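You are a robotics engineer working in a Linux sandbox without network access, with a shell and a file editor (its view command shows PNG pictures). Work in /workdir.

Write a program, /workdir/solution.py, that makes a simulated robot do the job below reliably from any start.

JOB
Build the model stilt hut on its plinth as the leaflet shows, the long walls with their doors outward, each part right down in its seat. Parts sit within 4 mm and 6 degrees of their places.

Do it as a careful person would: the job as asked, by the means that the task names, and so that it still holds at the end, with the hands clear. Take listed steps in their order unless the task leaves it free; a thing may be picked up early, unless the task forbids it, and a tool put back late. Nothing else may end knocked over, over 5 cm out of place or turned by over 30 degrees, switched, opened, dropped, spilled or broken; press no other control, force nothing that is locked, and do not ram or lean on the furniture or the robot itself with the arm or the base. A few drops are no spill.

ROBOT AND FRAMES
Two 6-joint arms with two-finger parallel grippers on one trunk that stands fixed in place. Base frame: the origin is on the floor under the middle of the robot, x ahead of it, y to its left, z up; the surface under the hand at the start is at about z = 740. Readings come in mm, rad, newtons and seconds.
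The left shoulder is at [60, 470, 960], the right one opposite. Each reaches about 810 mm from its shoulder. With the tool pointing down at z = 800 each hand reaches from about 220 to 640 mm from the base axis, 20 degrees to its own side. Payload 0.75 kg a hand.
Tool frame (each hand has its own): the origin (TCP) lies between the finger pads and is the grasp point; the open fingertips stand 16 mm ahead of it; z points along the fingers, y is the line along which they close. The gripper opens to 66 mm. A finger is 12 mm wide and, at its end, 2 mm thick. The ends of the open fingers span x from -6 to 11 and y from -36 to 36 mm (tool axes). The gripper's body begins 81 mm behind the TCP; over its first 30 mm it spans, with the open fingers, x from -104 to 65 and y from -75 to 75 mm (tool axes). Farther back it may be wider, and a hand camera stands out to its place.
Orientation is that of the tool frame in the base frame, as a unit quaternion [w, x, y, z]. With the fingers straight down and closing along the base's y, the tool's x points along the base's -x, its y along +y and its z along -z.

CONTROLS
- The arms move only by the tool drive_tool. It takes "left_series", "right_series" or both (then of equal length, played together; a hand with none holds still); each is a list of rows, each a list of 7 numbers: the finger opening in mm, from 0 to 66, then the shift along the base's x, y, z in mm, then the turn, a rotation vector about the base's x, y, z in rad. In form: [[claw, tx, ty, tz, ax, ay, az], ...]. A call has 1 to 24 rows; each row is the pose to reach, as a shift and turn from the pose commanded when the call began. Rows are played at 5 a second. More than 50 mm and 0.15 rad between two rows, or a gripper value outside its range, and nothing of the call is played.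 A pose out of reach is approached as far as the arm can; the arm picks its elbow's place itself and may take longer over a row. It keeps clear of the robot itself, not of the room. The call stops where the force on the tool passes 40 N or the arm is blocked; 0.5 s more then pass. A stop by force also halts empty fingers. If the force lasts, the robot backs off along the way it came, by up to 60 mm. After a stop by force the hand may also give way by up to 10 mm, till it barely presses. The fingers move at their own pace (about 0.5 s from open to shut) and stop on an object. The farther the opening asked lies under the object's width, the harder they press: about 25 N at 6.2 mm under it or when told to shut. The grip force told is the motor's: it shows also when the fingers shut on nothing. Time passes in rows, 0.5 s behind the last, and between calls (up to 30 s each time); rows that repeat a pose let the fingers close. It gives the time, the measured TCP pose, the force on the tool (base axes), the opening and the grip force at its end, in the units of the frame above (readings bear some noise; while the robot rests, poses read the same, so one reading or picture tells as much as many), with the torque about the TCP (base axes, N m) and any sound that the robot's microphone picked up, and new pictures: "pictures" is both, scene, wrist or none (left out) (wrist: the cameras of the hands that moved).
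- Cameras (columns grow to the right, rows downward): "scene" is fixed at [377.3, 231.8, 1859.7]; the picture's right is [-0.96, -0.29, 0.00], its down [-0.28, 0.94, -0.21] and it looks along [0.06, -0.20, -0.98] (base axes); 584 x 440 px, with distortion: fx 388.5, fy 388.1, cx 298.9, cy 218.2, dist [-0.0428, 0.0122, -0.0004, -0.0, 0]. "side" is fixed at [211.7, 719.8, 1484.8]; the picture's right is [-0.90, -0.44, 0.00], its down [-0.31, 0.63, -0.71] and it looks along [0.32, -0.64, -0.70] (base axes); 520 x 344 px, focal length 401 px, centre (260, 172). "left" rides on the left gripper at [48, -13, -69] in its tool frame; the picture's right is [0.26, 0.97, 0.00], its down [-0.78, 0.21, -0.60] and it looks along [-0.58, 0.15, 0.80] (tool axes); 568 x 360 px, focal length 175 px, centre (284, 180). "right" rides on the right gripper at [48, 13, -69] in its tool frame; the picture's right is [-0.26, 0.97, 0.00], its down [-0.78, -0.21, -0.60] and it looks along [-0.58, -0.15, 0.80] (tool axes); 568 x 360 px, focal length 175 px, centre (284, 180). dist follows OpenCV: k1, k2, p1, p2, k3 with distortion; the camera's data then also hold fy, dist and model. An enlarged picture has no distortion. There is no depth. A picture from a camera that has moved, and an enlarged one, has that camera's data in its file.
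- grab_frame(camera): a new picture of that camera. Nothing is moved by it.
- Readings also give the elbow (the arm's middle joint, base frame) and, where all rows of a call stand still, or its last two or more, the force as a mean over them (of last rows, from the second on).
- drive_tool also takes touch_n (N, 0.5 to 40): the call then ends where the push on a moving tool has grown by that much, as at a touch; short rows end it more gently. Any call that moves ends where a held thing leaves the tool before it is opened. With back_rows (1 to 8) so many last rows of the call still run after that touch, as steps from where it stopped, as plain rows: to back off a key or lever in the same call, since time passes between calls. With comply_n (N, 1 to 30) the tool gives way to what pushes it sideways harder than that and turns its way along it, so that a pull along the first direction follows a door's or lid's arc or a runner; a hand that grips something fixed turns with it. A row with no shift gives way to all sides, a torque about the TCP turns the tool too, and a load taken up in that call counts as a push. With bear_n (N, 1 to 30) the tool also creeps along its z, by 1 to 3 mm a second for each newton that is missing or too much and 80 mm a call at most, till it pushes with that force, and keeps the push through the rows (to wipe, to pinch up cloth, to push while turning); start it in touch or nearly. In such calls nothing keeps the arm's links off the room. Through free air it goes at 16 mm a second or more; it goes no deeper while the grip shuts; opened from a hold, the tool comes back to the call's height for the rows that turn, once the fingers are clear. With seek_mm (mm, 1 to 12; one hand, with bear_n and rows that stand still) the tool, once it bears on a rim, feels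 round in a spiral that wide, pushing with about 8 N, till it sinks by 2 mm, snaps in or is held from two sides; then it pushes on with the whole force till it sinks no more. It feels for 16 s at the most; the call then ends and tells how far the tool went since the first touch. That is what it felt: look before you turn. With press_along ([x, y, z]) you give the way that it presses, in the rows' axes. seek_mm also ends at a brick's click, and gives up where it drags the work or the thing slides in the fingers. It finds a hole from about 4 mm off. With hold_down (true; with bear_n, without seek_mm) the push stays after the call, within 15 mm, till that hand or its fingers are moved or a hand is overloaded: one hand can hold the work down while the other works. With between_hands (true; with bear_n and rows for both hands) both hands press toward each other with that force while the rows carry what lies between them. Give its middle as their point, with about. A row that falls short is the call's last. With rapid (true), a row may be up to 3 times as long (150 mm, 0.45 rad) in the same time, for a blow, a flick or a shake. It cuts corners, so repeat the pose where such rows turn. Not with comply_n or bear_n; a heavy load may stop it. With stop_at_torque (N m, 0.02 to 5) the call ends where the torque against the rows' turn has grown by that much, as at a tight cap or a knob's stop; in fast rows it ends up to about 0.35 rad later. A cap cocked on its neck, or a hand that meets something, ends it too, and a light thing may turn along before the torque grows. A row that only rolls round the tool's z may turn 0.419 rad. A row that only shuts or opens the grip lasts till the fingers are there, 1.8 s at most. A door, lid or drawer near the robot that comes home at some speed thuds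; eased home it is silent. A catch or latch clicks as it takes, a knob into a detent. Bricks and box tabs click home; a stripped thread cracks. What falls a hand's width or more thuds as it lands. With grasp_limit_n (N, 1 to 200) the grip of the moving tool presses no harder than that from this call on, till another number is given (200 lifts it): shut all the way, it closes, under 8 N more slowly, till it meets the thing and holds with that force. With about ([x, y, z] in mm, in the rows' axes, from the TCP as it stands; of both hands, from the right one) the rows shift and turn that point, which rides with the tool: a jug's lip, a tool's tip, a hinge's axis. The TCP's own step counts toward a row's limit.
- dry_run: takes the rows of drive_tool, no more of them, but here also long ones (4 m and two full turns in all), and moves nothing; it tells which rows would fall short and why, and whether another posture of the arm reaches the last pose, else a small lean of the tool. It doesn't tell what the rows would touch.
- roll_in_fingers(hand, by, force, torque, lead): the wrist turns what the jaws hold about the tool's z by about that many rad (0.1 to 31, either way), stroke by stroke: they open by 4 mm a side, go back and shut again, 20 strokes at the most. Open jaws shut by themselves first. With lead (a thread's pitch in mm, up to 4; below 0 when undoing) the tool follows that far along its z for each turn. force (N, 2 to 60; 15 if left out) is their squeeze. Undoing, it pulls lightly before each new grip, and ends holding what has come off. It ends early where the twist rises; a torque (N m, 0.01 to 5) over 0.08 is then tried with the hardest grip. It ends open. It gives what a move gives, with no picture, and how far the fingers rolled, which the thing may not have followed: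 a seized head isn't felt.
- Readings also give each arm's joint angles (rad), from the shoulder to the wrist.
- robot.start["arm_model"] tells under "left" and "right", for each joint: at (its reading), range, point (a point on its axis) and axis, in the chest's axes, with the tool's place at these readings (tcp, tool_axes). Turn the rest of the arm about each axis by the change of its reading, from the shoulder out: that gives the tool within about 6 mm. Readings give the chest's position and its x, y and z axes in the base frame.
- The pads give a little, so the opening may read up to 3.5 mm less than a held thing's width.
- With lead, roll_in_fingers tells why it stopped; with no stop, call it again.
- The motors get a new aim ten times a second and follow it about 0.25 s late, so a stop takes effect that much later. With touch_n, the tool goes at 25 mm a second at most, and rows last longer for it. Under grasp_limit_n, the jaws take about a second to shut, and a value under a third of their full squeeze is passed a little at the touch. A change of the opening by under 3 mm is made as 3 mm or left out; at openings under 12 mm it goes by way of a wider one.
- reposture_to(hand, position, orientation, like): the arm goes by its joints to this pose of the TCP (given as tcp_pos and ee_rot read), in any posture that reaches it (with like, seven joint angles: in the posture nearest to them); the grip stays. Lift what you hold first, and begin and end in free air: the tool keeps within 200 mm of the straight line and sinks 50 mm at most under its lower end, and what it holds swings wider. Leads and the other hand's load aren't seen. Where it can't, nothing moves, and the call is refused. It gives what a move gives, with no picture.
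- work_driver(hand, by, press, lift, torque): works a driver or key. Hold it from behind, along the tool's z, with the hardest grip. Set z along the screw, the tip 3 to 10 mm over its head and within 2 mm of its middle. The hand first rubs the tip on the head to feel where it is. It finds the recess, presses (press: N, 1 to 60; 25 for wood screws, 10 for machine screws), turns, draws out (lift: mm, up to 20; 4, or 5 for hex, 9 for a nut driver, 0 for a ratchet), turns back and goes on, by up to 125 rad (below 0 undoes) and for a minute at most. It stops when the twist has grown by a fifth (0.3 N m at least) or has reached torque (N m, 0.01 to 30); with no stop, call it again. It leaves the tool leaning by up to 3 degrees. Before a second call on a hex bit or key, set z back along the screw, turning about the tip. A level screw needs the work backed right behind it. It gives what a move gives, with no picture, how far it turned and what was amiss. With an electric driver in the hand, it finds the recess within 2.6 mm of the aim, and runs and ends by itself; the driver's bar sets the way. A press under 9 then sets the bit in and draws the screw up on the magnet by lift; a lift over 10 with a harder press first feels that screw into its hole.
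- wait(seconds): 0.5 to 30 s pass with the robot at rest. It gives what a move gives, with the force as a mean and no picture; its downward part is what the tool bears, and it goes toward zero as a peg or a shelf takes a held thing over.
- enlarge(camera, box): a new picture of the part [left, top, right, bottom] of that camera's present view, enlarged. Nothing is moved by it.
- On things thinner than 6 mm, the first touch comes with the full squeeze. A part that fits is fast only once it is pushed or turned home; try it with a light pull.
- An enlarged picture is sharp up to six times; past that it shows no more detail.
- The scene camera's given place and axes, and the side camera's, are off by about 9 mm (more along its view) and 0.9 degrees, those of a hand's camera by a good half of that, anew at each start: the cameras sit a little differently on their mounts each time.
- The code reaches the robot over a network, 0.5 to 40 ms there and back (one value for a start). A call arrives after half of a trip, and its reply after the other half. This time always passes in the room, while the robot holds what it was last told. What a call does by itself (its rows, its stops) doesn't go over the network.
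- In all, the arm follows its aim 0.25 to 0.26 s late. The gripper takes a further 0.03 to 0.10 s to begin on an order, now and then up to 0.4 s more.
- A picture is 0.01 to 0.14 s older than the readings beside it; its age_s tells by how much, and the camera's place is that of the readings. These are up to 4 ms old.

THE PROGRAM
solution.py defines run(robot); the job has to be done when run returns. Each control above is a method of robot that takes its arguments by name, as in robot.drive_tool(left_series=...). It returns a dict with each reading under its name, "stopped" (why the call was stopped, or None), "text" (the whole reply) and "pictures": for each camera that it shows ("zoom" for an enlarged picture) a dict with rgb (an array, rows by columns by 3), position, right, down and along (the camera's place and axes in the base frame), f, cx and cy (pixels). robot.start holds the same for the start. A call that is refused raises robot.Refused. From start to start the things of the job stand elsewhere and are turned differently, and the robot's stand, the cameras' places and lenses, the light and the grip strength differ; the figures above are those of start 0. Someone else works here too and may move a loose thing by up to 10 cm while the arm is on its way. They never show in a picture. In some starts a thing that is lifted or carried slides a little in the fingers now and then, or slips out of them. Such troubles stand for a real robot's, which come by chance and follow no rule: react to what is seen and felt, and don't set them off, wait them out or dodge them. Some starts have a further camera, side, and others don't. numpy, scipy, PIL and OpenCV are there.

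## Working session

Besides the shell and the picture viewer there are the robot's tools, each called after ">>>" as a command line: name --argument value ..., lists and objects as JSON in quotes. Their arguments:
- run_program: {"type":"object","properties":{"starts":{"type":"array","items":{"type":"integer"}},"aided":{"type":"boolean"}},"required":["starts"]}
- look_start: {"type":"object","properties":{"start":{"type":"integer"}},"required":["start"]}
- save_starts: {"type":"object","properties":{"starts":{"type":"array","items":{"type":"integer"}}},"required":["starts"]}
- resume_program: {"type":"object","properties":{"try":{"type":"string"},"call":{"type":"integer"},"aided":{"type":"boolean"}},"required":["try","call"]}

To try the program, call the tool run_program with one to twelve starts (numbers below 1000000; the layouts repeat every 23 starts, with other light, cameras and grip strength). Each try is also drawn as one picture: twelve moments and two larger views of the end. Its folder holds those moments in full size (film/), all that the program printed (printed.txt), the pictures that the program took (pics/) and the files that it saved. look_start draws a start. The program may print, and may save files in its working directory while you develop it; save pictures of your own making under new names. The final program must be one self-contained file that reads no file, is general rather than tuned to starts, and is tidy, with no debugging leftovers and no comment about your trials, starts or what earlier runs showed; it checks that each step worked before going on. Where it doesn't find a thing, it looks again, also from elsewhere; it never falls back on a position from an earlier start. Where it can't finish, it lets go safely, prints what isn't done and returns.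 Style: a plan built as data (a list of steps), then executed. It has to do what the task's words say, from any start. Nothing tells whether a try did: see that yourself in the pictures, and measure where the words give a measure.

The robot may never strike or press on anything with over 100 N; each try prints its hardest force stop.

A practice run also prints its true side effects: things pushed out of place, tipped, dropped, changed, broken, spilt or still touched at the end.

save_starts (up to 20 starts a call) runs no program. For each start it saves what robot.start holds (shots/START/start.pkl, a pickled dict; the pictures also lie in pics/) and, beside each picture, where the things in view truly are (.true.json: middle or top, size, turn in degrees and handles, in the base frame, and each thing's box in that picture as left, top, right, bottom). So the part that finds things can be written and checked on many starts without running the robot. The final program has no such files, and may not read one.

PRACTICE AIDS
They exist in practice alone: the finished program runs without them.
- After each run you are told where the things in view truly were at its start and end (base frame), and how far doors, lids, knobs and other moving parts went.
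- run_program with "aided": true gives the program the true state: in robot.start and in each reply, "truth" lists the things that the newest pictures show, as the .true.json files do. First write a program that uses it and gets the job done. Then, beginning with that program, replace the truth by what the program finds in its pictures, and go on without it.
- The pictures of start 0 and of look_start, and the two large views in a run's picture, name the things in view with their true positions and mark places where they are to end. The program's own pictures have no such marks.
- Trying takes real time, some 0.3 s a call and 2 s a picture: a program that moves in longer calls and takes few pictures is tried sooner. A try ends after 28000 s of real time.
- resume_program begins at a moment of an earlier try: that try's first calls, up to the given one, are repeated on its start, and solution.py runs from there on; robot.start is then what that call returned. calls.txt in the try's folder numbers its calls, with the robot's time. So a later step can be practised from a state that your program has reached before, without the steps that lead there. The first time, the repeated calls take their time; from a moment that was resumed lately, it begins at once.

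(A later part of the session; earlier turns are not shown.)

```bash
cd /workdir && cat dev/m10_choose.py
```

```text
from m9_hand import *
# ---------------------------------------------------------------- choosing how to carry a part

Carry = collections.namedtuple("Carry", "cost hand part grasp entry width place seat tilt", defaults=[None] * 7 + [np.eye(4)])
NO_CARRY = Carry(np.inf)
RELAY_COST, AWKWARD = 3.0, 8.0


def cheapest(carries):
    return min([NO_CARRY, *carries], key=lambda carry: carry.cost)


def carry_by(cost, hand, part, grasps, row, place, seat=None):
    return Carry(cost, hand, part, grasps.tools[row], grasps.entries[row], grasps.widths[row], place, seat)


@functools.cache
def upright_grasps(kind):
    return Grasps.of(kind, [STANDING]).suited(STANDING)


def grasps_between(kind, first, second):
    """The grasps that take a part as it lies at a first pose and put it down as at a second."""
    if max(lean_of(first), lean_of(second)) < 8 * DEG:
        return upright_grasps(kind)
    return Grasps.of(kind, [first, second], 0.5).suited(first, 0.5).suited(second, 0.2, kind == "flag" and second is STANDING)


def turn_about(angle, pivot, axis):
    return pose(pivot, rot(angle * axis)) @ pose(-pivot)


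def teeterings(kind, first):
    """Tilts about an edge of its base from which a part sinks back onto it, each with the grasps that get it there from a first pose."""
    shape = SHAPES[kind]
    for outward in np.array(SIDES + ENDS, float):
        pivot, axis = outward * (shape.corners[shape.corners[:, 2] < 0.1] @ outward).max(), np.cross(UP, outward)
        for angle in math.atan2((pivot - shape.centre) @ outward, shape.centre[2]) - np.array([10, 22, 38]) * DEG:
            tilt = turn_about(angle, pivot, axis)
            grasps = grasps_between(kind, first, STANDING @ tilt)
            for sunk in (turn_about(share * angle, pivot, axis) for share in (0.8, 0.6, 0.4)):
                grasps = grasps.some(clear_of_itself(kind, STANDING @ sunk, inverse(sunk) @ tilt @ grasps.tools, grasps.widths + 9))
            if angle > 15 * DEG and len(grasps):
                yield tilt, grasps


@functools.cache
def stopovers(kind):
    """The resting poses from which a part can be stood upright, with the carries that takes and the grasps for the first."""
    found, waiting = [(STANDING, 0, upright_grasps(kind))], dict(enumerate(RESTS[kind][1:]))
    for goal, carries, _ in found:
        for i, rest in list(waiting.items()):
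            grasps = grasps_between(kind, rest, goal)
            if len(grasps):
                found.append((waiting.pop(i), carries + 1, grasps.varied()))
    for rest in waiting.values():
        ways = [grasps for _, grasps in teeterings(kind, rest)]
        found += [(rest, 3, ways[0].joined(ways[1:]).varied())] if ways else []
    return found


@functools.cache
def seating_tools():
    """For each seat, the tool poses in the plinth's frame that the hut leaves room for at its turn, and their costs."""
    plinth = Body("plinth", SHAPES["plinth"], upright(500, 0, TABLE_Z))
    built, found = [plinth], []
    for stage in leaflet_stages():
        relief = Relief(built)
        for seat in stage:
            grasps, variants = upright_grasps(seat.kind), np.array(seat.variants[:1 if seat.kind == "stilt" else 2])
            tools = (variants[:, None] @ grasps.tools).reshape(-1, 4, 4)
            fingers = placed_fingers(plinth.world @ tools, np.tile(np.minimum(grasps.widths + 5, WIDEST), len(variants)))
            lift = np.maximum(relief.lift(fingers, 2, 1.0), relief.lift(placed(plinth.world @ tools, PALM_POINTS[1]), 8, 4))
            found.append((seat, tools[lift <= seat.spare], (np.tile(grasps.costs, len(variants)) + 0.5 * (lift > 0))[lift <= seat.spare]))
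        built += [Body(seat.kind, SHAPES[seat.kind], seat.place, plinth) for seat in stage]
    return found


def dragged(place, point, shift):
    """Where the plinth ends up when one of its points is dragged by a shift; it rubs on the table at its corners."""
    for _ in range(10):
        swing = np.cross(UP, place[:3, :3] @ point)
        turn = swing @ shift / 10 / (SHAPES["plinth"].radius ** 2 + swing @ swing)
        place = pose(place[:3, 3] + shift / 10 - turn * swing, rot_z(turn) @ place[:3, :3])
    return place


def in_place(origin, place, share):
    """Whether the plinth is within this share of how far it may be moved and turned."""
    gap = gap_between(origin, place)
    return norm(gap[:3]) < 50 * share and abs(gap[5]) < 30 * DEG * share


def pushing_tools(outward):
    """Tool poses in the plinth's frame with both fingertips at the middle of its side that faces this way."""
    aheads = [(-math.sin(tilt) * outward - math.cos(tilt) * UP, way * np.cross(UP, outward)) for tilt in TILTS[2:6] for way in BOTH]
    rotations = np.array([np.array([np.cross(closing, ahead), closing, ahead]).T for ahead, closing in aheads])
    return poses_of(outward * (SHAPES["plinth"].high + 4) + 0.5 * PLINTH_TOP * UP - rotations @ TIP, rotations)


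class Planner:
    def __init__(self, site, hands):
        self.site, self.hands, self.whim = site, hands, 0.0
        self.random = np.random.default_rng(0)

    def takes(self, part, rest, relief, askew, grasps=None):
        """For each hand that has any, the priced grasps that take a part from where it is and can put it down in a resting pose."""
        grasps = grasps or grasps_between(part.name, part.world, rest)
        if askew:
            grasps = grasps.joined([grasps.askew(part.world, s * lean * DEG, s * twist * DEG)
                                    for lean, twist in ((10, 0), (18, 0), (0, 14), (0, 26)) for s in BOTH])
        costs = {hand: rate_tools(hand, relief, part.world @ grasps.entries, grasps.widths + 9, 30, 1.5)[0] for hand in self.hands if len(grasps)}
        return {hand: grasps.priced(cost + self.whim * self.random.random(len(cost))) for hand, cost in costs.items() if np.isfinite(cost).any()}

    def seatings(self, hand, relief, seat, tools, widths, caution=1.0):
        """For each of some grasps: the cost of seating a part with it, the variant of the seat, and the height to let go at."""
        tools = (self.site.plinth.world @ np.array(seat.variants))[:, None] @ tools
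        rated = rate_tools(hand, relief, tools.reshape(-1, 4, 4), np.tile(widths + 5, len(tools)), seat.depth + 12, seat.spare, caution)
        costs, lifts = (a.reshape(len(tools), -1) for a in rated)
        variants = costs.argmin(0)
        return costs.min(0), variants, lifts[variants, np.arange(len(variants))]

    def finals(self, seat, relief):
        """For each hand that has any, the priced grasps with which it can fill a seat."""
        grasps = upright_grasps(seat.kind)
        finals = {hand: grasps.priced(self.seatings(hand, relief, seat, grasps.tools, grasps.widths)[0]) for hand in self.hands}
        return {hand: grasps.varied() for hand, grasps in finals.items() if len(grasps)}

    def free_places(self, part, rest, avoid=(), on_plinth=False):
        """Poses in which a part could rest on the table or on the plinth, well clear of all else."""
        base, low, high = ((shifted(self.site.plinth.world, PLINTH_TOP * UP), (-85, -80), (85, 80)) if on_plinth
                           else (self.site.table.world, (-280, -480), (120, 480)))
        x, y, yaw = self.random.uniform((*low, -math.pi), (*high, math.pi), (12000, 3)).T
        middle = apply(rest, part.shape.centre) * (1, 1, 0) + (0, 0, TABLE_Z)
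        places = base @ poses_of(np.c_[x, y, 0 * x], Rotation.from_rotvec(np.outer(yaw, UP)).as_matrix()) @ shifted(rest, -middle)
        relief = Relief([thing for thing in self.site.things if thing is not part] + list(avoid))
        points = np.vstack([part.shape.start[::3], 0.4 * part.shape.start[::8] + 0.6 * part.shape.middle])
        return places[relief.heights(placed(places, points), 12).max(1) < base[2, 3] + 1][:3000]

    def brink(self, part, places):
        """The cost of places near the table's edges, where a part that slips would fall to the floor."""
        table = self.site.table
        middles = placed(inverse(table.world) @ places, part.shape.centre[None])[:, 0, :2]
        return 2.5 * np.square(np.maximum(1 - (table.shape.high[:2] - abs(middles)).min(1) / 130, 0))

    def best_at(self, places, relief, options):
        """For each place, the cheapest of the hands' grasps there: its cost, hand and row. Without a relief only reach counts."""
        best = np.full((3, len(places)), np.inf)
        for hand, grasps in options.items():
            tools = places[:, None] @ grasps.tools
            costs = strain(hand, tools) + grasps.costs
            rows = np.nonzero(np.isfinite(costs) & (costs <= np.sort(costs, axis=1)[:, :6][:, -1:]))
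            if relief and len(rows[0]):
                costs[:] = np.inf
                costs[rows] = grasps.costs[rows[1]] + rate_tools(hand, relief, tools[rows], grasps.widths[rows[1]] + 9, 30)[0]
            better = costs.min(1) < best[0]
            best[:, better] = np.array([costs.min(1), np.full(len(places), self.hands.index(hand)), costs.argmin(1)])[:, better]
        return best

    def relay(self, part, places, relief, takes, later, gives):
        """The best carry that puts a part down where, in a later relief, a hand can take it with one of the grasps that it gives on with."""
        rough = self.best_at(places, None, takes)[0] + self.best_at(places, None, gives)[0] + self.brink(part, places)
        places = places[np.argsort(rough)[:min(150, np.isfinite(rough).sum())]]
        first, second = self.best_at(places, relief, takes), self.best_at(places, later, gives)
        costs = first[0] + second[0] + self.brink(part, places)
        if not np.isfinite(costs).any():
            return NO_CARRY
        i = costs.argmin()
        hand = self.hands[int(first[1, i])]
        return carry_by(costs[i], hand, part, takes[hand], int(first[2, i]), places[i])

    def relays(self, part, relief, finals, askew, limit=np.inf, avoid=()):
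        """The best carry under a limit of cost that begins to stand a part where a hand can take it with a final grasp."""
        best, last = NO_CARRY, min(grasps.costs.min() for grasps in finals.values())
        for rest, carries, onward in stopovers(part.name)[:1 if lean_of(part.world) < 8 * DEG else None]:
            gives, later = ({hand: onward for hand in self.hands}, last + 2 * RELAY_COST * carries) if carries else (finals, 0)
            takes = {hand: grasps.varied() for hand, grasps in self.takes(part, rest, relief, askew).items()}
            least = sum(min((grasps.costs.min() for grasps in side.values()), default=np.inf) for side in (takes, gives))
            if least + later + RELAY_COST < min(limit, best.cost):
                carry = self.relay(part, self.free_places(part, rest, avoid), relief, takes, relief, gives)
                best = cheapest([best, carry._replace(cost=carry.cost + later + RELAY_COST)])
        for tilt, grasps in teeterings(part.name, part.world) if lean_of(part.world) > 100 * DEG else ():
            takes = {hand: grasps.varied() for hand, grasps in self.takes(part, None, relief, False, grasps).items()}
            if takes:
                carry = self.relay(part, self.free_places(part, STANDING, avoid) @ tilt, relief, takes, relief, takes)
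                best = cheapest([best, carry._replace(cost=carry.cost + last + 3 * RELAY_COST + 5 * lean_of(tilt), tilt=tilt)])
        return best

    def toward(self, seat, parts):
        """The best next carry toward filling a seat with one of these parts."""
        best, reliefs = NO_CARRY, {part: self.hands[0].relief(part) for part in parts}
        for askew in (False, True):
            for part, relief in reliefs.items():
                for hand, grasps in self.takes(part, STANDING, relief, askew).items():
                    costs, variants, _ = self.seatings(hand, relief, seat, grasps.tools, grasps.widths)
                    row = (costs + grasps.costs).argmin()
                    best = cheapest([best, carry_by(costs[row] + grasps.costs[row], hand, part, grasps, row, seat.variants[variants[row]], seat)])
            for part, relief in reliefs.items() if best.cost > RELAY_COST + 1 else ():
                finals = self.finals(seat, relief)
                if finals:
                    best = cheapest([best, self.relays(part, relief, finals, askew, best.cost)])
            if best.cost < AWKWARD:
                break
        return best

    def aside(self, part, avoid=()):
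        """The best carry that takes a part off where it is."""
        finals = {hand: upright_grasps(part.name).varied() for hand in self.hands}
        avoid = [*avoid, Body(part.name, part.shape, part.world)]
        return self.relays(part, self.hands[0].relief(part), finals, True, avoid=avoid)

    def awkward_seats(self, seats):
        """Plays the building through on the map: the seats that would be hard to fill, with the parts and things there by then."""
        site, things, found = self.site, self.site.things, []
        site.things = list(things)
        for seat in seats:
            parts = [part for part in site.named(seat.kind) if part in things]
            carry = self.toward(seat, parts)
            if parts and carry.cost > AWKWARD:
                found.append((seat, parts, list(site.things), carry.cost))
            site.things = [thing for thing in site.things if thing is not (carry.part or next(iter(parts), None))]
            site.things.append(Body(seat.kind, SHAPES[seat.kind], seat.place, site.plinth))
        site.things = things
        return found

    def ready(self, seat, part, things):
        """The best carry that lays a part ready for a time when these things stand there, and the best one by way of the plinth."""
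        relief, later = self.hands[0].relief(part), Relief([thing for thing in things if thing is not part] + [PLATFORM])
        takes = {hand: grasps.varied() for hand, grasps in self.takes(part, STANDING, relief, True).items()}
        finals = self.finals(seat, later)
        onward = {hand: upright_grasps(part.name).varied() for hand in finals if hand not in takes}
        return (self.relay(part, self.free_places(part, STANDING), relief, takes, later, finals),
                self.relay(part, self.free_places(part, STANDING, on_plinth=True), relief, takes, relief, onward))

    def refuge(self, hand):
        """The best free place for what a hand holds; it is put down on an edge only if it can't be laid flat."""
        part, relief, options = hand.held, hand.relief(), []
        for tilt in np.array([0, 12, -12, 25, -25, 45, -45]) * DEG:
            for rest in RESTS[part.name]:
                tilted = rest @ pose(0 * UP, rot(tilt * part.local[1, :3]))
                places = self.free_places(part, raised(tilted, TABLE_Z - apply(tilted, part.shape.corners)[:, 2].min()))[:400]
                costs = rate_tools(hand, relief, places @ inverse(part.local), np.full(len(places), hand.width + 9), 45, 10.0)[0]
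                costs += 3 * (rest is not STANDING) + self.brink(part, places) + np.linalg.norm(places[:, :2, 3] - part.middle[:2], axis=1) / 200
                options += [(costs.min(), places[costs.argmin()])] if np.isfinite(costs).any() else []
            if options:
                return min(options, key=lambda option: option[0])[1]
        raise Trouble(f"there is no place to put the {part.name} down")

    def pointings(self, point, backs, opening, rise):
        """Hands and tool poses, the best first, that have the fingertips at a point, or so far back from it."""
        tools = np.concatenate([pointing_at(point) @ pose((0, 0, -back)) for back in backs])
        relief, away = self.hands[0].relief(), np.repeat(backs, len(POINTINGS)) / 60
        costs = [rate_tools(hand, relief, tools, np.full(len(tools), opening), rise)[0] + away for hand in self.hands]
        costs = np.ravel(costs) + (0.5 + self.whim) * self.random.random(2 * len(tools))
        return [(self.hands[i // len(tools)], tools[i % len(tools)]) for i in np.argsort(costs)[:min(16, np.isfinite(costs).sum())]]

    def strokes(self, part, reliefs, start, shift, extra):
        """For each hand, its best stroke of the fingertips along a line; reliefs are those with and without the part that is pushed."""
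        tools, openings = pointing_at(start), np.full(len(POINTINGS), 10.0)
        for hand in self.hands:
            costs = rate_tools(hand, reliefs[0], tools, openings, 45)[0]
            for share in (0.5, 1.0) if np.isfinite(costs).any() else ():
                costs += rate_tools(hand, reliefs[1], pose(share * shift) @ tools, openings, 45)[0]
            yield Carry(costs.min() + extra, hand, part, inverse(part.world) @ tools[costs.argmin()], None, 10.0, shift)

    def righting(self, part):
        """The best stroke of the fingertips that pushes the top of a leaning part till it all but stands."""
        reliefs, way = (self.hands[0].relief(), self.hands[0].relief(part)), -unit(part.world[:3, 2] * (1, 1, 0))
        shift = (part.shape.high[2] * math.sin(lean_of(part.world) - 5 * DEG) + 7) * way
        hinge = part.shape.high * unit(np.cross(way @ part.world[:3, :3], UP))
        tops = apply(part.world, np.outer((-0.93, -0.8, 0, 0.8, 0.93), hinge) + (part.shape.high[2] - 10) * UP)
        return cheapest(stroke for top in tops for stroke in self.strokes(part, reliefs, top - 20 * way, shift, 0.0))

    def stroke(self, part):
        """The best stroke of the fingertips that pushes a part along to where it is easier to take."""
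        with_it, without, strokes = self.hands[0].relief(), self.hands[0].relief(part), []
        points, centre = apply(part.world, part.shape.start), apply(part.world, part.shape.centre)

        def plight(shift):
            crowded = np.mean([(without.heights(points + shift, margin) > TABLE_Z).mean() for margin in (0, 12, 28)])
            return 10 * crowded + norm((centre + shift - HANDOVER.middle)[:2]) / 50 + 2 * self.brink(part, shifted(part.world, shift)[None])[0]

        for heading, length in itertools.product(range(0, 360, 20), (35, 70)):
            along, aside, _ = ((points - centre) @ rot_z(heading * DEG)).T
            way, met = rot_z(heading * DEG)[:, 0], abs(aside) < 10
            start, shift = centre + (along[met].min(initial=0) - 14) * way, (length + 14) * way
            start[2] = without.heights(np.linspace(start, start + shift, 30), 7).max() + 5
            blocked = without.lift(points + np.linspace(8 * way, length * way, 8)[:, None], 0, 0).max() > 3
            if blocked or start[2] > points[met, 2].max(initial=0) - 4 or plight(length * way) > plight(0 * way):
                continue
            strokes += self.strokes(part, (with_it, without), start, shift, plight(length * way) + self.whim * self.random.random())
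        return cheapest(strokes)

    # ---- the plinth's place

    def detours(self, kind):
        """What each hand pays for having parts of a kind passed to it."""
        parts = [part for part in self.site.named(kind) if part.parent is not self.site.plinth]
        takers = {hand for part in parts for hand in self.takes(part, STANDING, self.hands[0].relief(part), False)}
        return {hand: (hand not in takers) * (RELAY_COST - 1 + SHAPES[kind].radius / 40) for hand in self.hands}

    def reach_cost(self, place, detours):
        """How awkward some seats are to fill with the plinth at a place, the worst ones counting most."""
        costs = [min((np.maximum(strain(hand, place @ tools), strain(hand, raised(place @ tools, seat.depth + 12))) + costs).min() + detour
                     for hand, detour in detours[seat.label].items()) for seat, tools, costs in seating_tools() if seat.label in detours]
        return float(np.linalg.norm(np.minimum(costs, 20), 3))

    def handles(self):
        """For each hand, the grasps by which it can drag the plinth at its pegs."""
        plinth, grasps = self.site.plinth, upright_grasps("plinth")
        heights, relief = placed(grasps.tools, PAD_MIDDLE[None])[:, 0, 2] - PLINTH_TOP, self.hands[0].relief(plinth)
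        grasps = grasps.priced(heights / 15 + 2 * self.whim * self.random.random(len(grasps)))
        return {hand: grasps.priced(rate_tools(hand, relief, plinth.world @ grasps.tools, grasps.widths + 9, 30)[0]) for hand in self.hands}

    def haul_by(self, handles, point, shift):
        """The best of the handles at a point of the plinth for dragging it by a shift."""
        plinth, hauls = self.site.plinth, []
        for hand, grasps in handles.items():
            there = np.linalg.norm((placed(grasps.tools, PAD_MIDDLE[None])[:, 0] - point)[:, :2], axis=1) < 12
            tools = pose(shift) @ plinth.world @ grasps.tools
            grasps = grasps.priced(np.where(there, np.maximum(strain(hand, tools), strain(hand, raised(tools, 30))), np.inf))
            if len(grasps):
                hauls.append(carry_by(grasps.costs.min(), hand, plinth, grasps, grasps.costs.argmin(), (point, shift)))
        return cheapest(hauls)

    def swept(self, point, shift):
        """Where the plinth passes, with some room round it, as a point of it is dragged by a shift."""
        return [Body("room", SWEPT, dragged(self.site.plinth.world, point, share * shift)) for share in (0.5, 1.0)]

    def nearer(self, origin, seats):
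        """The haul that best brings some seats within easy reach, if one is worth making and can be made good again."""
        plinth, site, by_kind = self.site.plinth, self.site, {kind: self.detours(kind) for kind in {seat.kind for seat in seats}}
        detours = {seat.label: by_kind[seat.kind] for seat in seats}
        best, handles = NO_CARRY._replace(cost=self.reach_cost(plinth.world, detours) - 0.6), self.handles()
        self.was = best.cost  # dev
        for length, peg, heading in itertools.product((21, 42, 64, 85, 105), BOAT_PEGS + STAIR_PEGS, range(120, 241, 10)):
            point, shift = np.r_[peg, PLINTH_TOP], rot_z(heading * DEG) @ (length, 0, 0)
            place, room = dragged(plinth.world, point, shift), self.swept(point, shift)[-1]
            cost = 4.0 * (not in_place(origin, place, 0.9)) + abs(gap_between(origin, place)[5])
            cost += 0.6 * sum(common_area(room, thing) > 0 for thing in site.named(*KIT))
            if (cost + 4 < best.cost and not any(common_area(room, thing) for thing in site.named("rack", "leaflet"))
                    and apply(inverse(site.table.world), room.corners)[:, 0].min() > SHAPES["table"].low[0] - 10):
                haul = self.haul_by(handles, point, shift)
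                cost += 0.15 * haul.cost + self.reach_cost(place, detours)
                if cost < best.cost and abs(gap_between(origin, place)[5]) < 20 * DEG:
                    best = haul._replace(cost=cost)
        return best if best.hand else NO_CARRY

    def homeward(self, origin):
        """The push on a side of the plinth that best takes it back toward where it stood."""
        plinth, pushes = self.site.plinth, []
        relief, back = self.hands[0].relief(plinth), gap_between(plinth.world, origin)[:3]
        for hand, outward in itertools.product(self.hands, np.array(SIDES + ENDS, float)):
            way, tools = plinth.world[:3, :3] @ -outward, pushing_tools(outward)
            length = back @ way - 20
            for thing in self.site.named("rack", "leaflet"):
                while length > 5 and common_area(thing, Body("room", SWEPT, shifted(plinth.world, length * way))):
                    length -= 4
            costs = rate_tools(hand, relief, plinth.world @ tools, np.full(len(tools), WIDEST), 45)[0]
            costs += strain(hand, pose(length * way) @ plinth.world @ tools) + norm(back - length * way) / 2
            costs += 2 * self.whim * self.random.random(len(tools))
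            if length > 5:
                pushes.append(Carry(costs.min(), hand, plinth, tools[costs.argmin()], None, None, length * way))
        return cheapest(pushes)
```

```bash
cd /workdir && cat dev/m3_kit.py; cat dev/m8_plan.py
```

```text
from m2_solid import *
# ---------------------------------------------------------------- the kit (mm; each part stands on z = 0)

TABLE_Z = 740.0
PLINTH_TOP, SOCKET_DEPTH = 24.1, 18.0
HUT_X, HUT_Y = -4.5, 27.5
SPAN, HALF_BAY, RAIL_X = 42.1, 28.6, 79.3
STILT_TOP, BEAM_TOP, DECK_TOP, WALL_TOP, RIB_TOP = 66.0, 13.7, 7.7, 49.8, 46.0
FLAG_SOCKET = (-87.6, -80.8)
BOAT_PEGS, STAIR_PEGS = [(39.9, -70.6), (71.9, -70.6)], [(-24.6, -42.7), (-24.6, -70.8)]
STAIRS_AT = (-24.6, -62.8)
BOTH = (-1, 1)


def peg(x, y, foot, top):
    return turned(x, y, [(foot, 8.0), (top - 2.3, 8.0), (top, 5.3)], "peg")


def hole(x, y, z, diameter):
    return patch(circle(x, y, diameter), z + 0.02, "hole")


def plinth_solids():
    shore = [(110, 12.5), (83.2, -0.1), (57.2, -32.5), (13.45, -44.8), (-6, -73.2), (0.8, -102.5)]
    sockets = [(HUT_X + i * SPAN, HUT_Y + j * SPAN) for i in BOTH for j in BOTH] + [FLAG_SOCKET]
    return ([box(-110, 110, -102.5, 102.5, 0, PLINTH_TOP, "sand")]
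            + [patch([(110, -102.5)] + bay, PLINTH_TOP, "water") for bay in (shore[:3], shore[2:])]
            + [hole(x, y, PLINTH_TOP, 14.5) for x, y in sockets]
            + [peg(x, y, PLINTH_TOP, PLINTH_TOP + 7) for x, y in BOAT_PEGS + STAIR_PEGS])


def stilt_solids():
    return [turned(0, 0, [(0, 11.2), (2.3, 13.9), (STILT_TOP, 13.9)], "dark"), peg(0, 0, STILT_TOP, 77)]


def beam_solids():
    return ([box(-8.95, 8.95, -56.6, 56.6, 0, BEAM_TOP, "dark")] + [hole(0, s * SPAN, BEAM_TOP, 8.7) for s in BOTH]
            + [peg(0, s * HALF_BAY, BEAM_TOP, 29.4) for s in BOTH])


def deck_solids():
    return ([box(-88.2, 88.2, -28.15, 28.15, 0, DECK_TOP, "deck")] + [hole(s * SPAN, 0, DECK_TOP, 8.7) for s in BOTH]
            + [peg(s * RAIL_X, 0, DECK_TOP, 15.05) for s in BOTH])


def wall_solids():
    face = 7.05
    solids = [box(-53.9, 53.9, -face, face, 0, WALL_TOP, "wall"),
              panel(1, -face, -9.8, 9.8, 0.4, 39.4, "white"), panel(1, -face, -7.4, 7.4, 0.4, 36.9, "frame", 2)]
    for s in BOTH:
        solids += [peg(s * HALF_BAY, 0, WALL_TOP, 57.3),
                   box(s * 30.7, s * 34.4, face, 10.55, 0, RIB_TOP, "rib"),
                   box(s * 49.85, s * 53.3, face, 10.55, 0, RIB_TOP, "rib"),
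                   panel(1, -face, s * 18.4, s * 45.5, 17.1, 37.8, "frame"),
                   panel(1, -face, s * 24.7, s * 39.15, 17.1, 37.8, "white", 2),
                   panel(1, -face, s * 26.6, s * 37.25, 19.0, 35.9, "pane", 3)]
    return solids


def end_solids():
    return [box(-6.95, 6.95, -20.65, 20.65, 0, 49, "white")] + [panel(0, s * 6.95, -9, 9, 17.2, 37.3, "frame") for s in BOTH]


def railing_solids():
    posts = [box(-2.25, 2.25, y - 2.25, y + 2.25, 7.6, 24.1, "shaded") for y in (0, 17.1, -17.1, 40.3, -40.3, 52.4, -52.4)]
    return ([box(-5.85, 5.85, -55, 55, 24.1, 31.8, "white"), box(-8, 8, -55, 55, 0, 7.6, "shaded")]
            + [hole(0, s * HALF_BAY, 7.6, 8.7) for s in BOTH] + posts)


def roof_solids():
    gable = [(-47.2, 0), (47.2, 0), (47.2, 8.7), (6.8, 33.9), (-6.8, 33.9), (-47.2, 8.7)]
    return [Solid([[(s * 27.85, y, z) for y, z in gable] for s in BOTH], "red"), box(-27.6, 27.6, -6.8, 6.8, 33.9, 44.4, "red")]


def boat_solids():
    side = [(1, 0), (0.74, 0.68), (0.44, 1), (-0.44, 1), (-0.74, 0.68)]
    hull = [(s * 45.9 * a, s * 13 * b) for s in BOTH for a, b in side]
    return [Solid([ring(hull, 0), ring(hull, 14.1)], "blue", round_=True), box(-13.8, 13.8, -7.8, 7.8, 14.1, 23.2, "white")]


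def stairs_solids():
    return [box(-15, 15, -30.2 + 8.66 * i, 30.2, 9.87 * i, 9.87 * (i + 1), "deck") for i in range(7)]


def flag_solids():
    pennant = Solid([[(-3, s, 93.4), (-3, s, 109), (-29.9, s, 101.2)] for s in BOTH], "green", berth=2.5)
    return [turned(0, 0, [(0, 11.2), (2.3, 13.8), (60.6, 13.8), (68.9, 6.6)], "white"), turned(0, 0, [(68.9, 6.6), (111.9, 6.6)], "white"), pennant]


def rack_solids():
    return [box(-110.25, 110.25, -22.05, 22.05, 0, 17.7, "rack")] + [hole(46 * i, 0, 17.7, 15.7) for i in range(-2, 3)]


def leaflet_solids():
    board = [(0, 2.5), (3, 0.5), (153, 259), (150, 261)]
    return [Solid([[(x, s * 212, z) for x, z in board] for s in BOTH], "paper")]


def table_solids():
    return [box(-300, 300, -600, 600, -25, 0, "table")]


SHAPES = {name: Shape(make()) for name, make in dict(
    plinth=plinth_solids, rack=rack_solids, stilt=stilt_solids, beam=beam_solids, deck=deck_solids, wall=wall_solids,
    end=end_solids, railing=railing_solids, roof=roof_solids, boat=boat_solids, stairs=stairs_solids,
    flag=flag_solids, leaflet=leaflet_solids, table=table_solids).items()}
TWOFOLD = {"rack", "stilt", "beam", "deck", "end", "railing", "roof", "boat"}
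KIT = dict(deck=2, roof=2, beam=2, wall=2, stairs=1, boat=1, railing=2, end=2, flag=1, stilt=4)
RACK_FLOOR = 4.0
SIDES, ENDS, TOP = [(1, 0, 0), (-1, 0, 0)], [(0, 1, 0), (0, -1, 0)], [(0, 0, 1)]
OTHER_FACES = dict(
    stilt=SIDES[:1], flag=[(math.cos(a * DEG), math.sin(a * DEG), 0) for a in (-101, -54, 0, 54, 101)], beam=SIDES + ENDS,
    deck=[(0, 0.3, 1)], wall=ENDS + SIDES, end=SIDES + ENDS + TOP, railing=SIDES + ENDS + TOP, boat=ENDS + TOP,
    roof=SIDES + [(0, 1, 1), (0, -1, 1)], stairs=SIDES + [(0, 1, 0), (0, -1, 1)])


def resting(shape, down):
    """The pose in which a shape rests on the table, on the firm face of its hull that looks most nearly this way."""
    normals, offsets = shape.hull[:, :3], shape.hull[:, 3]
    feet = shape.centre - normals * (normals @ shape.centre + offsets)[:, None]
    firm = shape.hull[(feet @ normals.T + offsets).max(1) < 0.01]
    face = firm[np.argmax(firm[:, :3] @ down)]
    return pose((0, 0, TABLE_Z - face[3]), Rotation.align_vectors([-UP], [face[:3]])[0].as_matrix())


STANDING = upright(0, 0, TABLE_Z)
RESTS = {kind: [STANDING] + [resting(SHAPES[kind], down) for down in faces] for kind, faces in OTHER_FACES.items()}


class Seat:
    """A part's place on the plinth, how deep it sinks into it, and the seats that guide it at points (x, y).

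    On its way down the part passes gates: a height and the play along x and y there. A part that would
    tip its neighbours if the hand took it all the way is left to slide home from some height."""

    def __init__(self, label, kind, x, y, z, depth, guides=(), yaw=0.0):
        self.label, self.kind, self.depth, self.guides = label, kind, depth, guides
        self.place, self.part, self.spare = upright(x, y, z, yaw), None, min(depth - 4.5, 38.0)
        self.tippy, self.push = kind == "railing", dict(railing=3.0, end=4.0).get(kind, 6.5)
        self.slide, self.cant = dict(railing=2.5, end=20.0).get(kind, 0.0), 5.5 * DEG * (kind == "deck")
        self.gates = [(depth, (9.0, 0.9)), (RIB_TOP, (0.8, 9.0))] if kind == "end" else [(depth, (1.4, 1.4))]
        self.top = max(s.corners[:, 2].max() for s in SHAPES[kind].solids if (s.corners[:, :2].min(0) * s.corners[:, :2].max(0) < 0).all())
        turns = 24 if kind == "stilt" else 2 if kind in TWOFOLD else 1
        self.variants = [self.place @ upright(0, 0, 0, 2 * math.pi * i / turns) for i in range(turns)]


def leaflet_stages():
    """The seats, grouped and ordered as the leaflet's steps."""
    across, along = {-1: "left", 1: "right"}, {-1: "front", 1: "back"}
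    foot = PLINTH_TOP - SOCKET_DEPTH
    floor = foot + STILT_TOP + BEAM_TOP + DECK_TOP
    at = lambda x, y: (HUT_X + x, HUT_Y + y)
    stilts = {(i, j): Seat(f"{along[j]} {across[i]} stilt", "stilt", *at(i * SPAN, j * SPAN), foot, SOCKET_DEPTH)
              for i in BOTH for j in BOTH}
    beams = {i: Seat(f"{across[i]} beam", "beam", *at(i * SPAN, 0), foot + STILT_TOP, 11.0,
                     [(stilts[i, j], at(i * SPAN, j * SPAN)) for j in BOTH]) for i in BOTH}
    on_beams = lambda j: [(beams[i], at(i * SPAN, j * HALF_BAY)) for i in BOTH]
    decks = {j: Seat(f"{along[j]} deck board", "deck", *at(0, j * HALF_BAY), floor - DECK_TOP, 15.7, on_beams(j)) for j in BOTH}
    walls = {j: Seat(f"{along[j]} long wall", "wall", *at(0, j * HALF_BAY), floor, 8.0, on_beams(j), (j + 1) * math.pi / 2)
             for j in BOTH}
    between = lambda guides, x: [(guides[j], at(x, j * HALF_BAY)) for j in BOTH]
    ends = [Seat(f"{across[i]} end wall", "end", *at(i * SPAN, 0), floor, WALL_TOP, between(walls, i * SPAN)) for i in BOTH]
    railings = [Seat(f"{across[i]} railing", "railing", *at(i * RAIL_X, 0), floor, 7.35, between(decks, i * RAIL_X)) for i in BOTH]
    roofs = [Seat(f"{across[i]} roof half", "roof", *at(i * HALF_BAY, 0), floor + WALL_TOP, 7.5, between(walls, i * HALF_BAY))
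             for i in BOTH]
    yard = [Seat("boat", "boat", *np.mean(BOAT_PEGS, 0), PLINTH_TOP, 7.0), Seat("stairs", "stairs", *STAIRS_AT, PLINTH_TOP, 7.0)]
    flag = [Seat("flagpole", "flag", *FLAG_SOCKET, foot, SOCKET_DEPTH)]
    return [list(stilts.values()), list(beams.values()), list(decks.values()), list(walls.values()), ends, railings, roofs, yard, flag]


CLEARING = Shape([box(-110, 110, -110, 110, 0, 50, "table", drawn=False)])
SWEPT = Shape([box(-120, 120, -113, 113, 0, 50, "table", drawn=False)])
HANDOVER = Body("handover", Shape([box(250, 420, -130, 130, 0, 50, "table", drawn=False)]), STANDING)
PLATFORM = Body("platform", Shape([box(-300, 195, -620, 620, 700, 838, "black", drawn=False)]), np.eye(4))


class Relief:
    """The height of all that stands on the table, on a grid of millimetres."""

    def __init__(self, bodies, low=(100, -760), size=(880, 1520)):
        self.low, self.grown = np.array(low), {0: np.full(size, TABLE_Z, np.float32)}
        for body in bodies:
            world = body.world
            for solid in body.shape.solids:
                if not solid.paint:
                    self.raise_by(solid, world)

    def raise_by(self, solid, world):
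        corners, height = apply(world, solid.corners)[:, :2] - self.low, self.grown[0]
        ends = corners.min(0) - solid.berth, corners.max(0) + 1 + solid.berth
        first, last = (np.clip(np.rint(end), 0, height.shape).astype(int) for end in ends)
        x, y = np.meshgrid(*(np.arange(a, b, dtype=np.float32) + c for a, b, c in zip(first, last, self.low)), indexing="ij")
        top, bottom = np.full(x.shape, np.inf), np.full(x.shape, -np.inf)
        normals = solid.normals @ world[:3, :3].T
        for normal, offset in zip(normals, solid.offsets + solid.berth * np.hypot(normals[:, 0], normals[:, 1])):
            level = (offset + normal @ world[:3, 3] - normal[0] * x - normal[1] * y) / math.copysign(max(abs(normal[2]), 1e-6), normal[2])
            top, bottom = (np.minimum(top, level), bottom) if math.copysign(1, normal[2]) > 0 else (top, np.maximum(bottom, level))
        cells = height[first[0]:last[0], first[1]:last[1]]
        cells[top >= bottom] = np.maximum(cells, top)[top >= bottom]

    def heights(self, points, margin):
        """The greatest height within a margin round each point."""
        pitch = 1 if margin < 9 else 4
        if margin not in self.grown:
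            cells = cv2.dilate(self.grown[0], np.ones((pitch, pitch)))[pitch // 2::pitch, pitch // 2::pitch]
            self.grown[margin] = cv2.dilate(cells, cv2.getStructuringElement(cv2.MORPH_ELLIPSE, (2 * (margin // pitch) + 1,) * 2))
        height = self.grown[margin]
        x, y = (np.clip(((points[..., i] - self.low[i] + 0.5) / pitch).astype(np.int32), 0, height.shape[i] - 1) for i in (0, 1))
        return height[x, y]

    def lift(self, points, margin, over):
        """By how much each cloud of points has to rise to keep a margin sideways and another one upward."""
        return (self.heights(points, margin) + over - points[..., 2]).max(-1)

    def overhang(self, shape, place):
        """How far the weight of a shape at a place hangs outside the points at which it is borne."""
        points = apply(place, shape.start)
        gaps = points[:, 2] - self.heights(points, 4)
        borne = cv2.convexHull(points[gaps < max(gaps.min(), 0) + 5, :2].astype(np.float32))
        return max(-cv2.pointPolygonTest(borne, apply(place, shape.centre)[:2].tolist(), True), 0)
from m7_site import *
# ---------------------------------------------------------------- room for the hand

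FINGER_RINGS = [(16, -2.6, 7.3, 0.2, 1.75), (-24, -16.1, 16.5, 0.2, 19.5), (-52, -27, 27, 0.2, 29), (-78, -25, 25, 0.2, 39)]
REACH = 597.0
SPARE_ANGLE = np.array([0.07, 0.04, 0.07, 0.07, 0.07, 0.07])


def skin(x0, x1, y0, y1, z0, z1, pitch):
    """Points all over a box."""
    lines = [np.linspace(a, b, math.ceil(abs(b - a) / pitch) + 1) for a, b in ((x0, x1), (y0, y1), (z0, z1))]
    points = np.stack(np.meshgrid(*lines), -1).reshape(-1, 3)
    on_face = ((points == (x0, y0, z0)) | (points == (x1, y1, z1)))[:, :2 + (z0 != z1)]
    return points[on_face.any(1)]


def finger_points():
    rings, heights = np.array(FINGER_RINGS[::-1]), (16, 13, 9, 5, 0, -5, -11, -17, -24, -31, -38, -45, -52, -60, -69, -78)
    one = np.vstack([skin(*(np.interp(z, rings[:, 0], column) for column in rings.T[1:]), z, z, 6 - z / 12) for z in heights])
    return np.vstack([one, one * (1, -1, 1)])


def palm_points(side):
    boxes = [(-32, 28, -79, 79, -108, -78), (28, 64, -13 * side - 13, -13 * side + 13, -97, -70),
             (-112, -58, -27, 27, -139, -99), (-58, 22, -34, 34, -139, -108), (-34, 34, -38, 38, -235, -139)]
    return np.vstack([skin(*b, 16 if b[5] > -139 else 25) for b in boxes])


FINGER_POINTS, PALM_POINTS = finger_points(), {side: palm_points(side) for side in BOTH}


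def placed_fingers(tools, openings):
    apart = np.sign(FINGER_POINTS[:, 1:2]) * (np.reshape(openings, (-1, 1)) / 2 * tools[:, :3, 1])[:, None]
    return placed(tools, FINGER_POINTS) + apart


def forearms(arm, tools):
    """Points along the forearm for each tool pose."""
    wrist, lift = tools[:, :3, 3] - HAND_LENGTH * tools[:, :3, 2], arm.truth.joints(tools)[:, 1:2]
    outward, (a, _, b) = unit((wrist - arm.shoulder[:3, 3]) * (1, 1, 0)), UPPER_ARM
    elbow = arm.shoulder[:3, 3] + outward * (a * np.cos(lift) + b * np.sin(lift)) + UP * (b * np.cos(lift) - a * np.sin(lift))
    return np.linspace(wrist, elbow, 10, axis=1)


def hand_lift(relief, arm, tools, openings, margin):
    """By how much a hand has to rise from each pose to keep a margin from everything."""
    return np.max([relief.lift(placed_fingers(tools, openings), margin, 1.0), relief.lift(forearms(arm, tools), 44, 45),
                   relief.lift(placed(tools, PALM_POINTS[arm.side]), 8 if margin < 4 else 12, 2 + margin)], axis=0)


def strain(arm, tools, caution=1.0):
    """The cost of tool poses to an arm: infinite out of reach, high near the ends of the joints' ranges."""
    q = arm.truth.joints(tools) + arm.truth.zero
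    room = np.minimum(q - LOWEST, HIGHEST - q)
    room[..., 4] = np.minimum(room[..., 4], q[..., 4] - 0.15)
    wrist = tools[..., :2, 3] - HAND_LENGTH * tools[..., :2, 2] - arm.shoulder[:2, 3]
    cost = 1.5 * np.exp(-np.maximum(room, 0) / 0.17).sum(-1) + 0.5 * (np.arccos(np.clip(-tools[..., 2, 2], -1, 1)) / (45 * DEG)) ** 2
    return np.where((room > caution * SPARE_ANGLE).all(-1) & (np.linalg.norm(wrist, axis=-1) > 170), cost, np.inf)


def raised(tools, heights):
    tools = tools.copy()
    tools[..., 2, 3] += heights
    return tools


def lifted(arm, tool, height):
    """A tool pose raised, and drawn toward the shoulder as far as it takes to keep it in reach."""
    tool = raised(tool, height)
    wrist = tool[:3, 3] - HAND_LENGTH * tool[:3, 2] - arm.truth.shoulder[:3, 3]
    excess = norm(wrist[:2]) - math.sqrt(REACH ** 2 - wrist[2] ** 2)
    return shifted(tool, -max(excess, 0) * unit(wrist * (1, 1, 0)))


def rate_tools(arm, relief, tools, openings, rise, spare=0.0, caution=1.0):
    """Costs of tool poses that the hand has to leave straight upward, and how far above each it may have to stay."""
    keys = np.round(np.c_[tools.reshape(-1, 16), openings] + 0.00123, 2)
    first, back = np.unique(keys, axis=0, return_index=True, return_inverse=True)[1:]
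    tools, openings, back = tools[first], np.minimum(openings[first], WIDEST), back.ravel()
    cost, lift = np.maximum(strain(arm, tools, caution), strain(arm, raised(tools, rise), caution)), np.zeros(len(tools))
    rows = np.flatnonzero(np.isfinite(cost))
    extra = np.full(len(tools), np.inf)
    for margin, penalty in ((0, 4.0), (1, 2.5), (2, 1.2), (4, 0.4), (7, 0.0))[2 * (caution == 1):]:
        needed = np.maximum(hand_lift(relief, arm, tools[rows], openings[rows], margin), 0)
        rows, needed = rows[needed <= spare], needed[needed <= spare]
        price = penalty + 0.5 * (needed > 0) + 1.5 * needed / max(spare, 1)
        better = price < extra[rows]
        extra[rows[better]], lift[rows[better]] = price[better], needed[better]
    return (cost + extra)[back], lift[back]


# ---------------------------------------------------------------- grasps

TILTS = np.array([0, 12, 23, 32, 40, 46, 51, 57]) * DEG
PAD = np.array([(2.35 + x - 0.06 * (16 - z), 0, z) for z in np.arange(-5, 16, 2.0) for x in np.arange(-11, 12, 2.0)
                if abs(x) < 5 + 0.28 * (16 - z)])
TIP, PAD_MIDDLE, DRAWN_BACK = np.array([2.35, 0, 16]), np.array([1.5, 0, 7]), pose((0, 0, -45))


def grip(axis, x, y, z, yaw=0.0, at=(0, 0)):
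    """A box of a part whose two faces across this axis take the finger pads."""
    low, high = np.array([(-r, r) if np.isscalar(r) else r for r in (x, y, z)], float).T
    return upright(*at, 0, yaw) @ pose((low + high) / 2), (high - low) / 2, axis


GRIPS = dict(
    plinth=[grip(1, 4.5, 4, (PLINTH_TOP, PLINTH_TOP + 7), i * 30 * DEG, at) for i in range(6) for at in BOAT_PEGS + STAIR_PEGS],
    stilt=[grip(1, 5.6, 6.95, (22, 66), i * 15 * DEG) for i in range(12)],
    flag=[grip(1, 5.6, 6.9, (22, 60), i * 15 * DEG) for i in range(12)],
    beam=[grip(0, 8.95, 45, (0, BEAM_TOP))] + [grip(2, 8.95, y, (0, BEAM_TOP)) for y in (22, (34, 56.6), (-56.6, -34))],
    deck=[grip(1, 60, 28.15, (0, DECK_TOP))],
    wall=[grip(1, 29, 7.05, (0, WALL_TOP))] + [grip(2, x, 7.05, (0, WALL_TOP)) for x in (22, (34, 53.9), (-53.9, -34))]
    + [grip(1, x, (-7.05, 10.55), (0, 46)) for x in ((42, 53.9), (-53.9, -42))],
    end=[grip(axis, 6.95, 20.65, (0, 49)) for axis in range(3)],
    railing=[grip(0, 5.85, 45, (24.1, 31.8)), grip(2, 5.85, 45, (0, 31.8)), grip(0, 8, 45, (0, 7.6))],
    roof=[grip(1, 27.6, 6.8, (33.9, 44.4)), grip(0, 27.85, 14, (0, 29)), grip(2, 27.6, 6.8, (0, 44.4))],
    boat=[grip(1, 20, 13, (0, 14.1)), grip(0, 13.8, 7.8, (14.1, 23.2)), grip(2, 13.8, 7.8, (0, 23.2))],
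    stairs=[grip(0, 15, (-13, 30.2), (0, 29.6)), grip(0, 15, (4.5, 30.2), (20, 49.3))]
    + [grip(1, 15, (-30.2 + 8.66 * i, 30.2), (9.87 * i + 2.5, 9.87 * (i + 1))) for i in range(2, 7)])


def poses_of(positions, rotations):
    poses = np.tile(np.eye(4), (len(positions), 1, 1))
    poses[:, :3, :3], poses[:, :3, 3] = rotations, positions
    return poses


def on_faces(kind, rest, centre, half, axis):
    """Tool poses with the pads on two faces of a resting part, with their widths and costs."""
    level = unit(np.cross(centre[:3, axis], UP))
    down = np.cross(centre[:3, axis], level)
    length, height = abs(np.array([level, down]) @ centre[:3, :3]) @ half
    bites = sorted({min(bite, 2 * height - 1.2) for bite in (9, 15, 24, 38)})
    steps = (-3, 0, 3) if length < 4 else np.linspace(-1, 1, 2 * int(length // 11) + 1) * (length - 7) * (length >= 11)
    for tilt, way in itertools.product(np.union1d(-TILTS, TILTS), BOTH):
        closing = way * centre[:3, axis]
        ahead = math.sin(tilt) * level + math.cos(tilt) * down
        rotation = np.array([np.cross(closing, ahead), closing, ahead]).T
        lowest = rotation @ TIP @ down + 5 * abs(rotation[:, 0] @ down)
        tools = poses_of([centre[:3, 3] + (step - rotation @ (2, 0, 8) @ level) * level + (bite - height - lowest) * down
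                          for step in steps for bite in bites], rotation)
        pads = placed(tools, PAD)
        on = (abs(placed(inverse(centre), pads)) <= half + 1e-6).all(-1)
        area = 4.0 * on.sum(1)
        touch = (pads * on[..., None]).sum(1) / (on.sum(1)[:, None] + 1e-9)
        lever = np.linalg.norm(touch - apply(rest, SHAPES[kind].centre), axis=1)
        cost = 70 / (area + 1) + (lever / 36) ** 2
        yield tools[area > 30], np.full(len(tools), 2 * half[axis])[area > 30], cost[area > 30]


def clear_of_itself(kind, place, tools, openings):
    """Whether the hand can come down on a part at a place and leave it upward, for tool poses in the part's frame."""
    part, tools = Body(kind, SHAPES[kind], place), place @ tools
    relief = Relief([part], np.rint(part.middle[:2] - 120), (240, 240))
    return (relief.lift(placed_fingers(tools, openings), 0, 0.5) < 0) & (relief.lift(placed(tools, PALM_POINTS[1]), 8, 4) < 0)


def under_pennant(place, tools, openings):
    """Whether the fingers pass under the pennant of a flagpole at a place, and are free to rise once they are drawn back."""
    pennant = SHAPES["flag"].solids[-1]
    apart = (placed_fingers(tools, openings) @ pennant.normals.T - pennant.offsets).max(-1).min(-1)
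    return (apart > 6) & clear_of_itself("flag", place, tools @ DRAWN_BACK, openings)


class Grasps:
    """Ways to hold a part: tool poses in its frame, widths, costs and the tool poses in which the fingers close."""

    def __init__(self, kind, tools, widths, costs, entries=None):
        self.kind, self.tools, self.widths, self.costs = kind, tools, widths, costs
        self.entries = tools if entries is None else entries

    @classmethod
    def of(cls, kind, rests, slant=0.2):
        """The grasps from above on a part in any of these resting poses, on faces that slant no more than so much."""
        found = [(inverse(rest) @ tools, widths, costs) for rest in rests for centre, half, axis in GRIPS[kind]
                 if abs((rest @ centre)[2, axis]) < slant for tools, widths, costs in on_faces(kind, rest, rest @ centre, half, axis)]
        return cls(kind, *(np.concatenate(column) for column in zip((np.zeros((0, 4, 4)), [], []), *found)))

    def __len__(self):
        return len(self.tools)

    def some(self, rows):
        return Grasps(self.kind, self.tools[rows], self.widths[rows], self.costs[rows], self.entries[rows])

    def priced(self, extra):
        return Grasps(self.kind, self.tools, self.widths, self.costs + extra, self.entries).some(np.isfinite(extra))

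    def joined(self, others):
        columns = zip(*((g.tools, g.widths, g.costs, g.entries) for g in [self, *others]))
        return Grasps(self.kind, *map(np.concatenate, columns))

    def varied(self):
        """The cheapest grasp of each orientation."""
        order = np.argsort(self.costs)
        firsts = np.unique(np.round(self.tools[order, :3, :3] + 0.00123, 2), axis=0, return_index=True)[1]
        return self.some(order[np.sort(firsts)[:60]])

    def suited(self, rest, slant=0.2, back_out=False):
        """Those that can take the part or put it down in this resting pose, leaving it upward or, if they may, backward."""
        heights = (rest @ self.tools)[:, 2]
        level = self.some((abs(heights[:, 1]) < slant) & (heights[:, 2] < -math.cos(62 * DEG)))
        clear = clear_of_itself(self.kind, rest, level.tools, level.widths + 2.4 + 24 * abs((rest @ level.tools)[:, 2, 1]))
        return level.some(clear | (back_out and under_pennant(rest, level.tools, level.widths + 17)))

    def askew(self, place, lean, twist):
        """The narrow ones, begun with the hand leaning across the part or twisted; the closing fingers draw it into line."""
        narrow = self.some(self.widths < (20 if twist else 30))
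        tools = place @ narrow.tools
        turned = np.array([rot_z(twist) @ rot(lean * unit(np.cross(r[:, 1], UP))) @ r for r in tools[:, :3, :3]]).reshape(-1, 3, 3)
        entries = inverse(place) @ poses_of(tools[:, :3, 3] + (tools[:, :3, :3] - turned) @ PAD_MIDDLE, turned)
        askew = Grasps(self.kind, narrow.tools, narrow.widths, narrow.costs + 1 + 5 * abs(lean) + 5 * abs(twist), entries)
        return askew.some(clear_of_itself(self.kind, place, entries, narrow.widths + 9 + 18 * abs(twist)))


POINTINGS = np.array([rot_z(heading * DEG) @ rot_y(math.pi - tilt * DEG) @ rot_z(roll * DEG) for tilt in (0, 15, 28, 40)
                      for heading in range(0, 360, 20 if tilt else 360) for roll in range(0, 360, 30)])


def pointing_at(point):
    """Tool poses of many orientations with the shut fingertips at a point."""
    return poses_of(point - POINTINGS @ TIP, POINTINGS)
```

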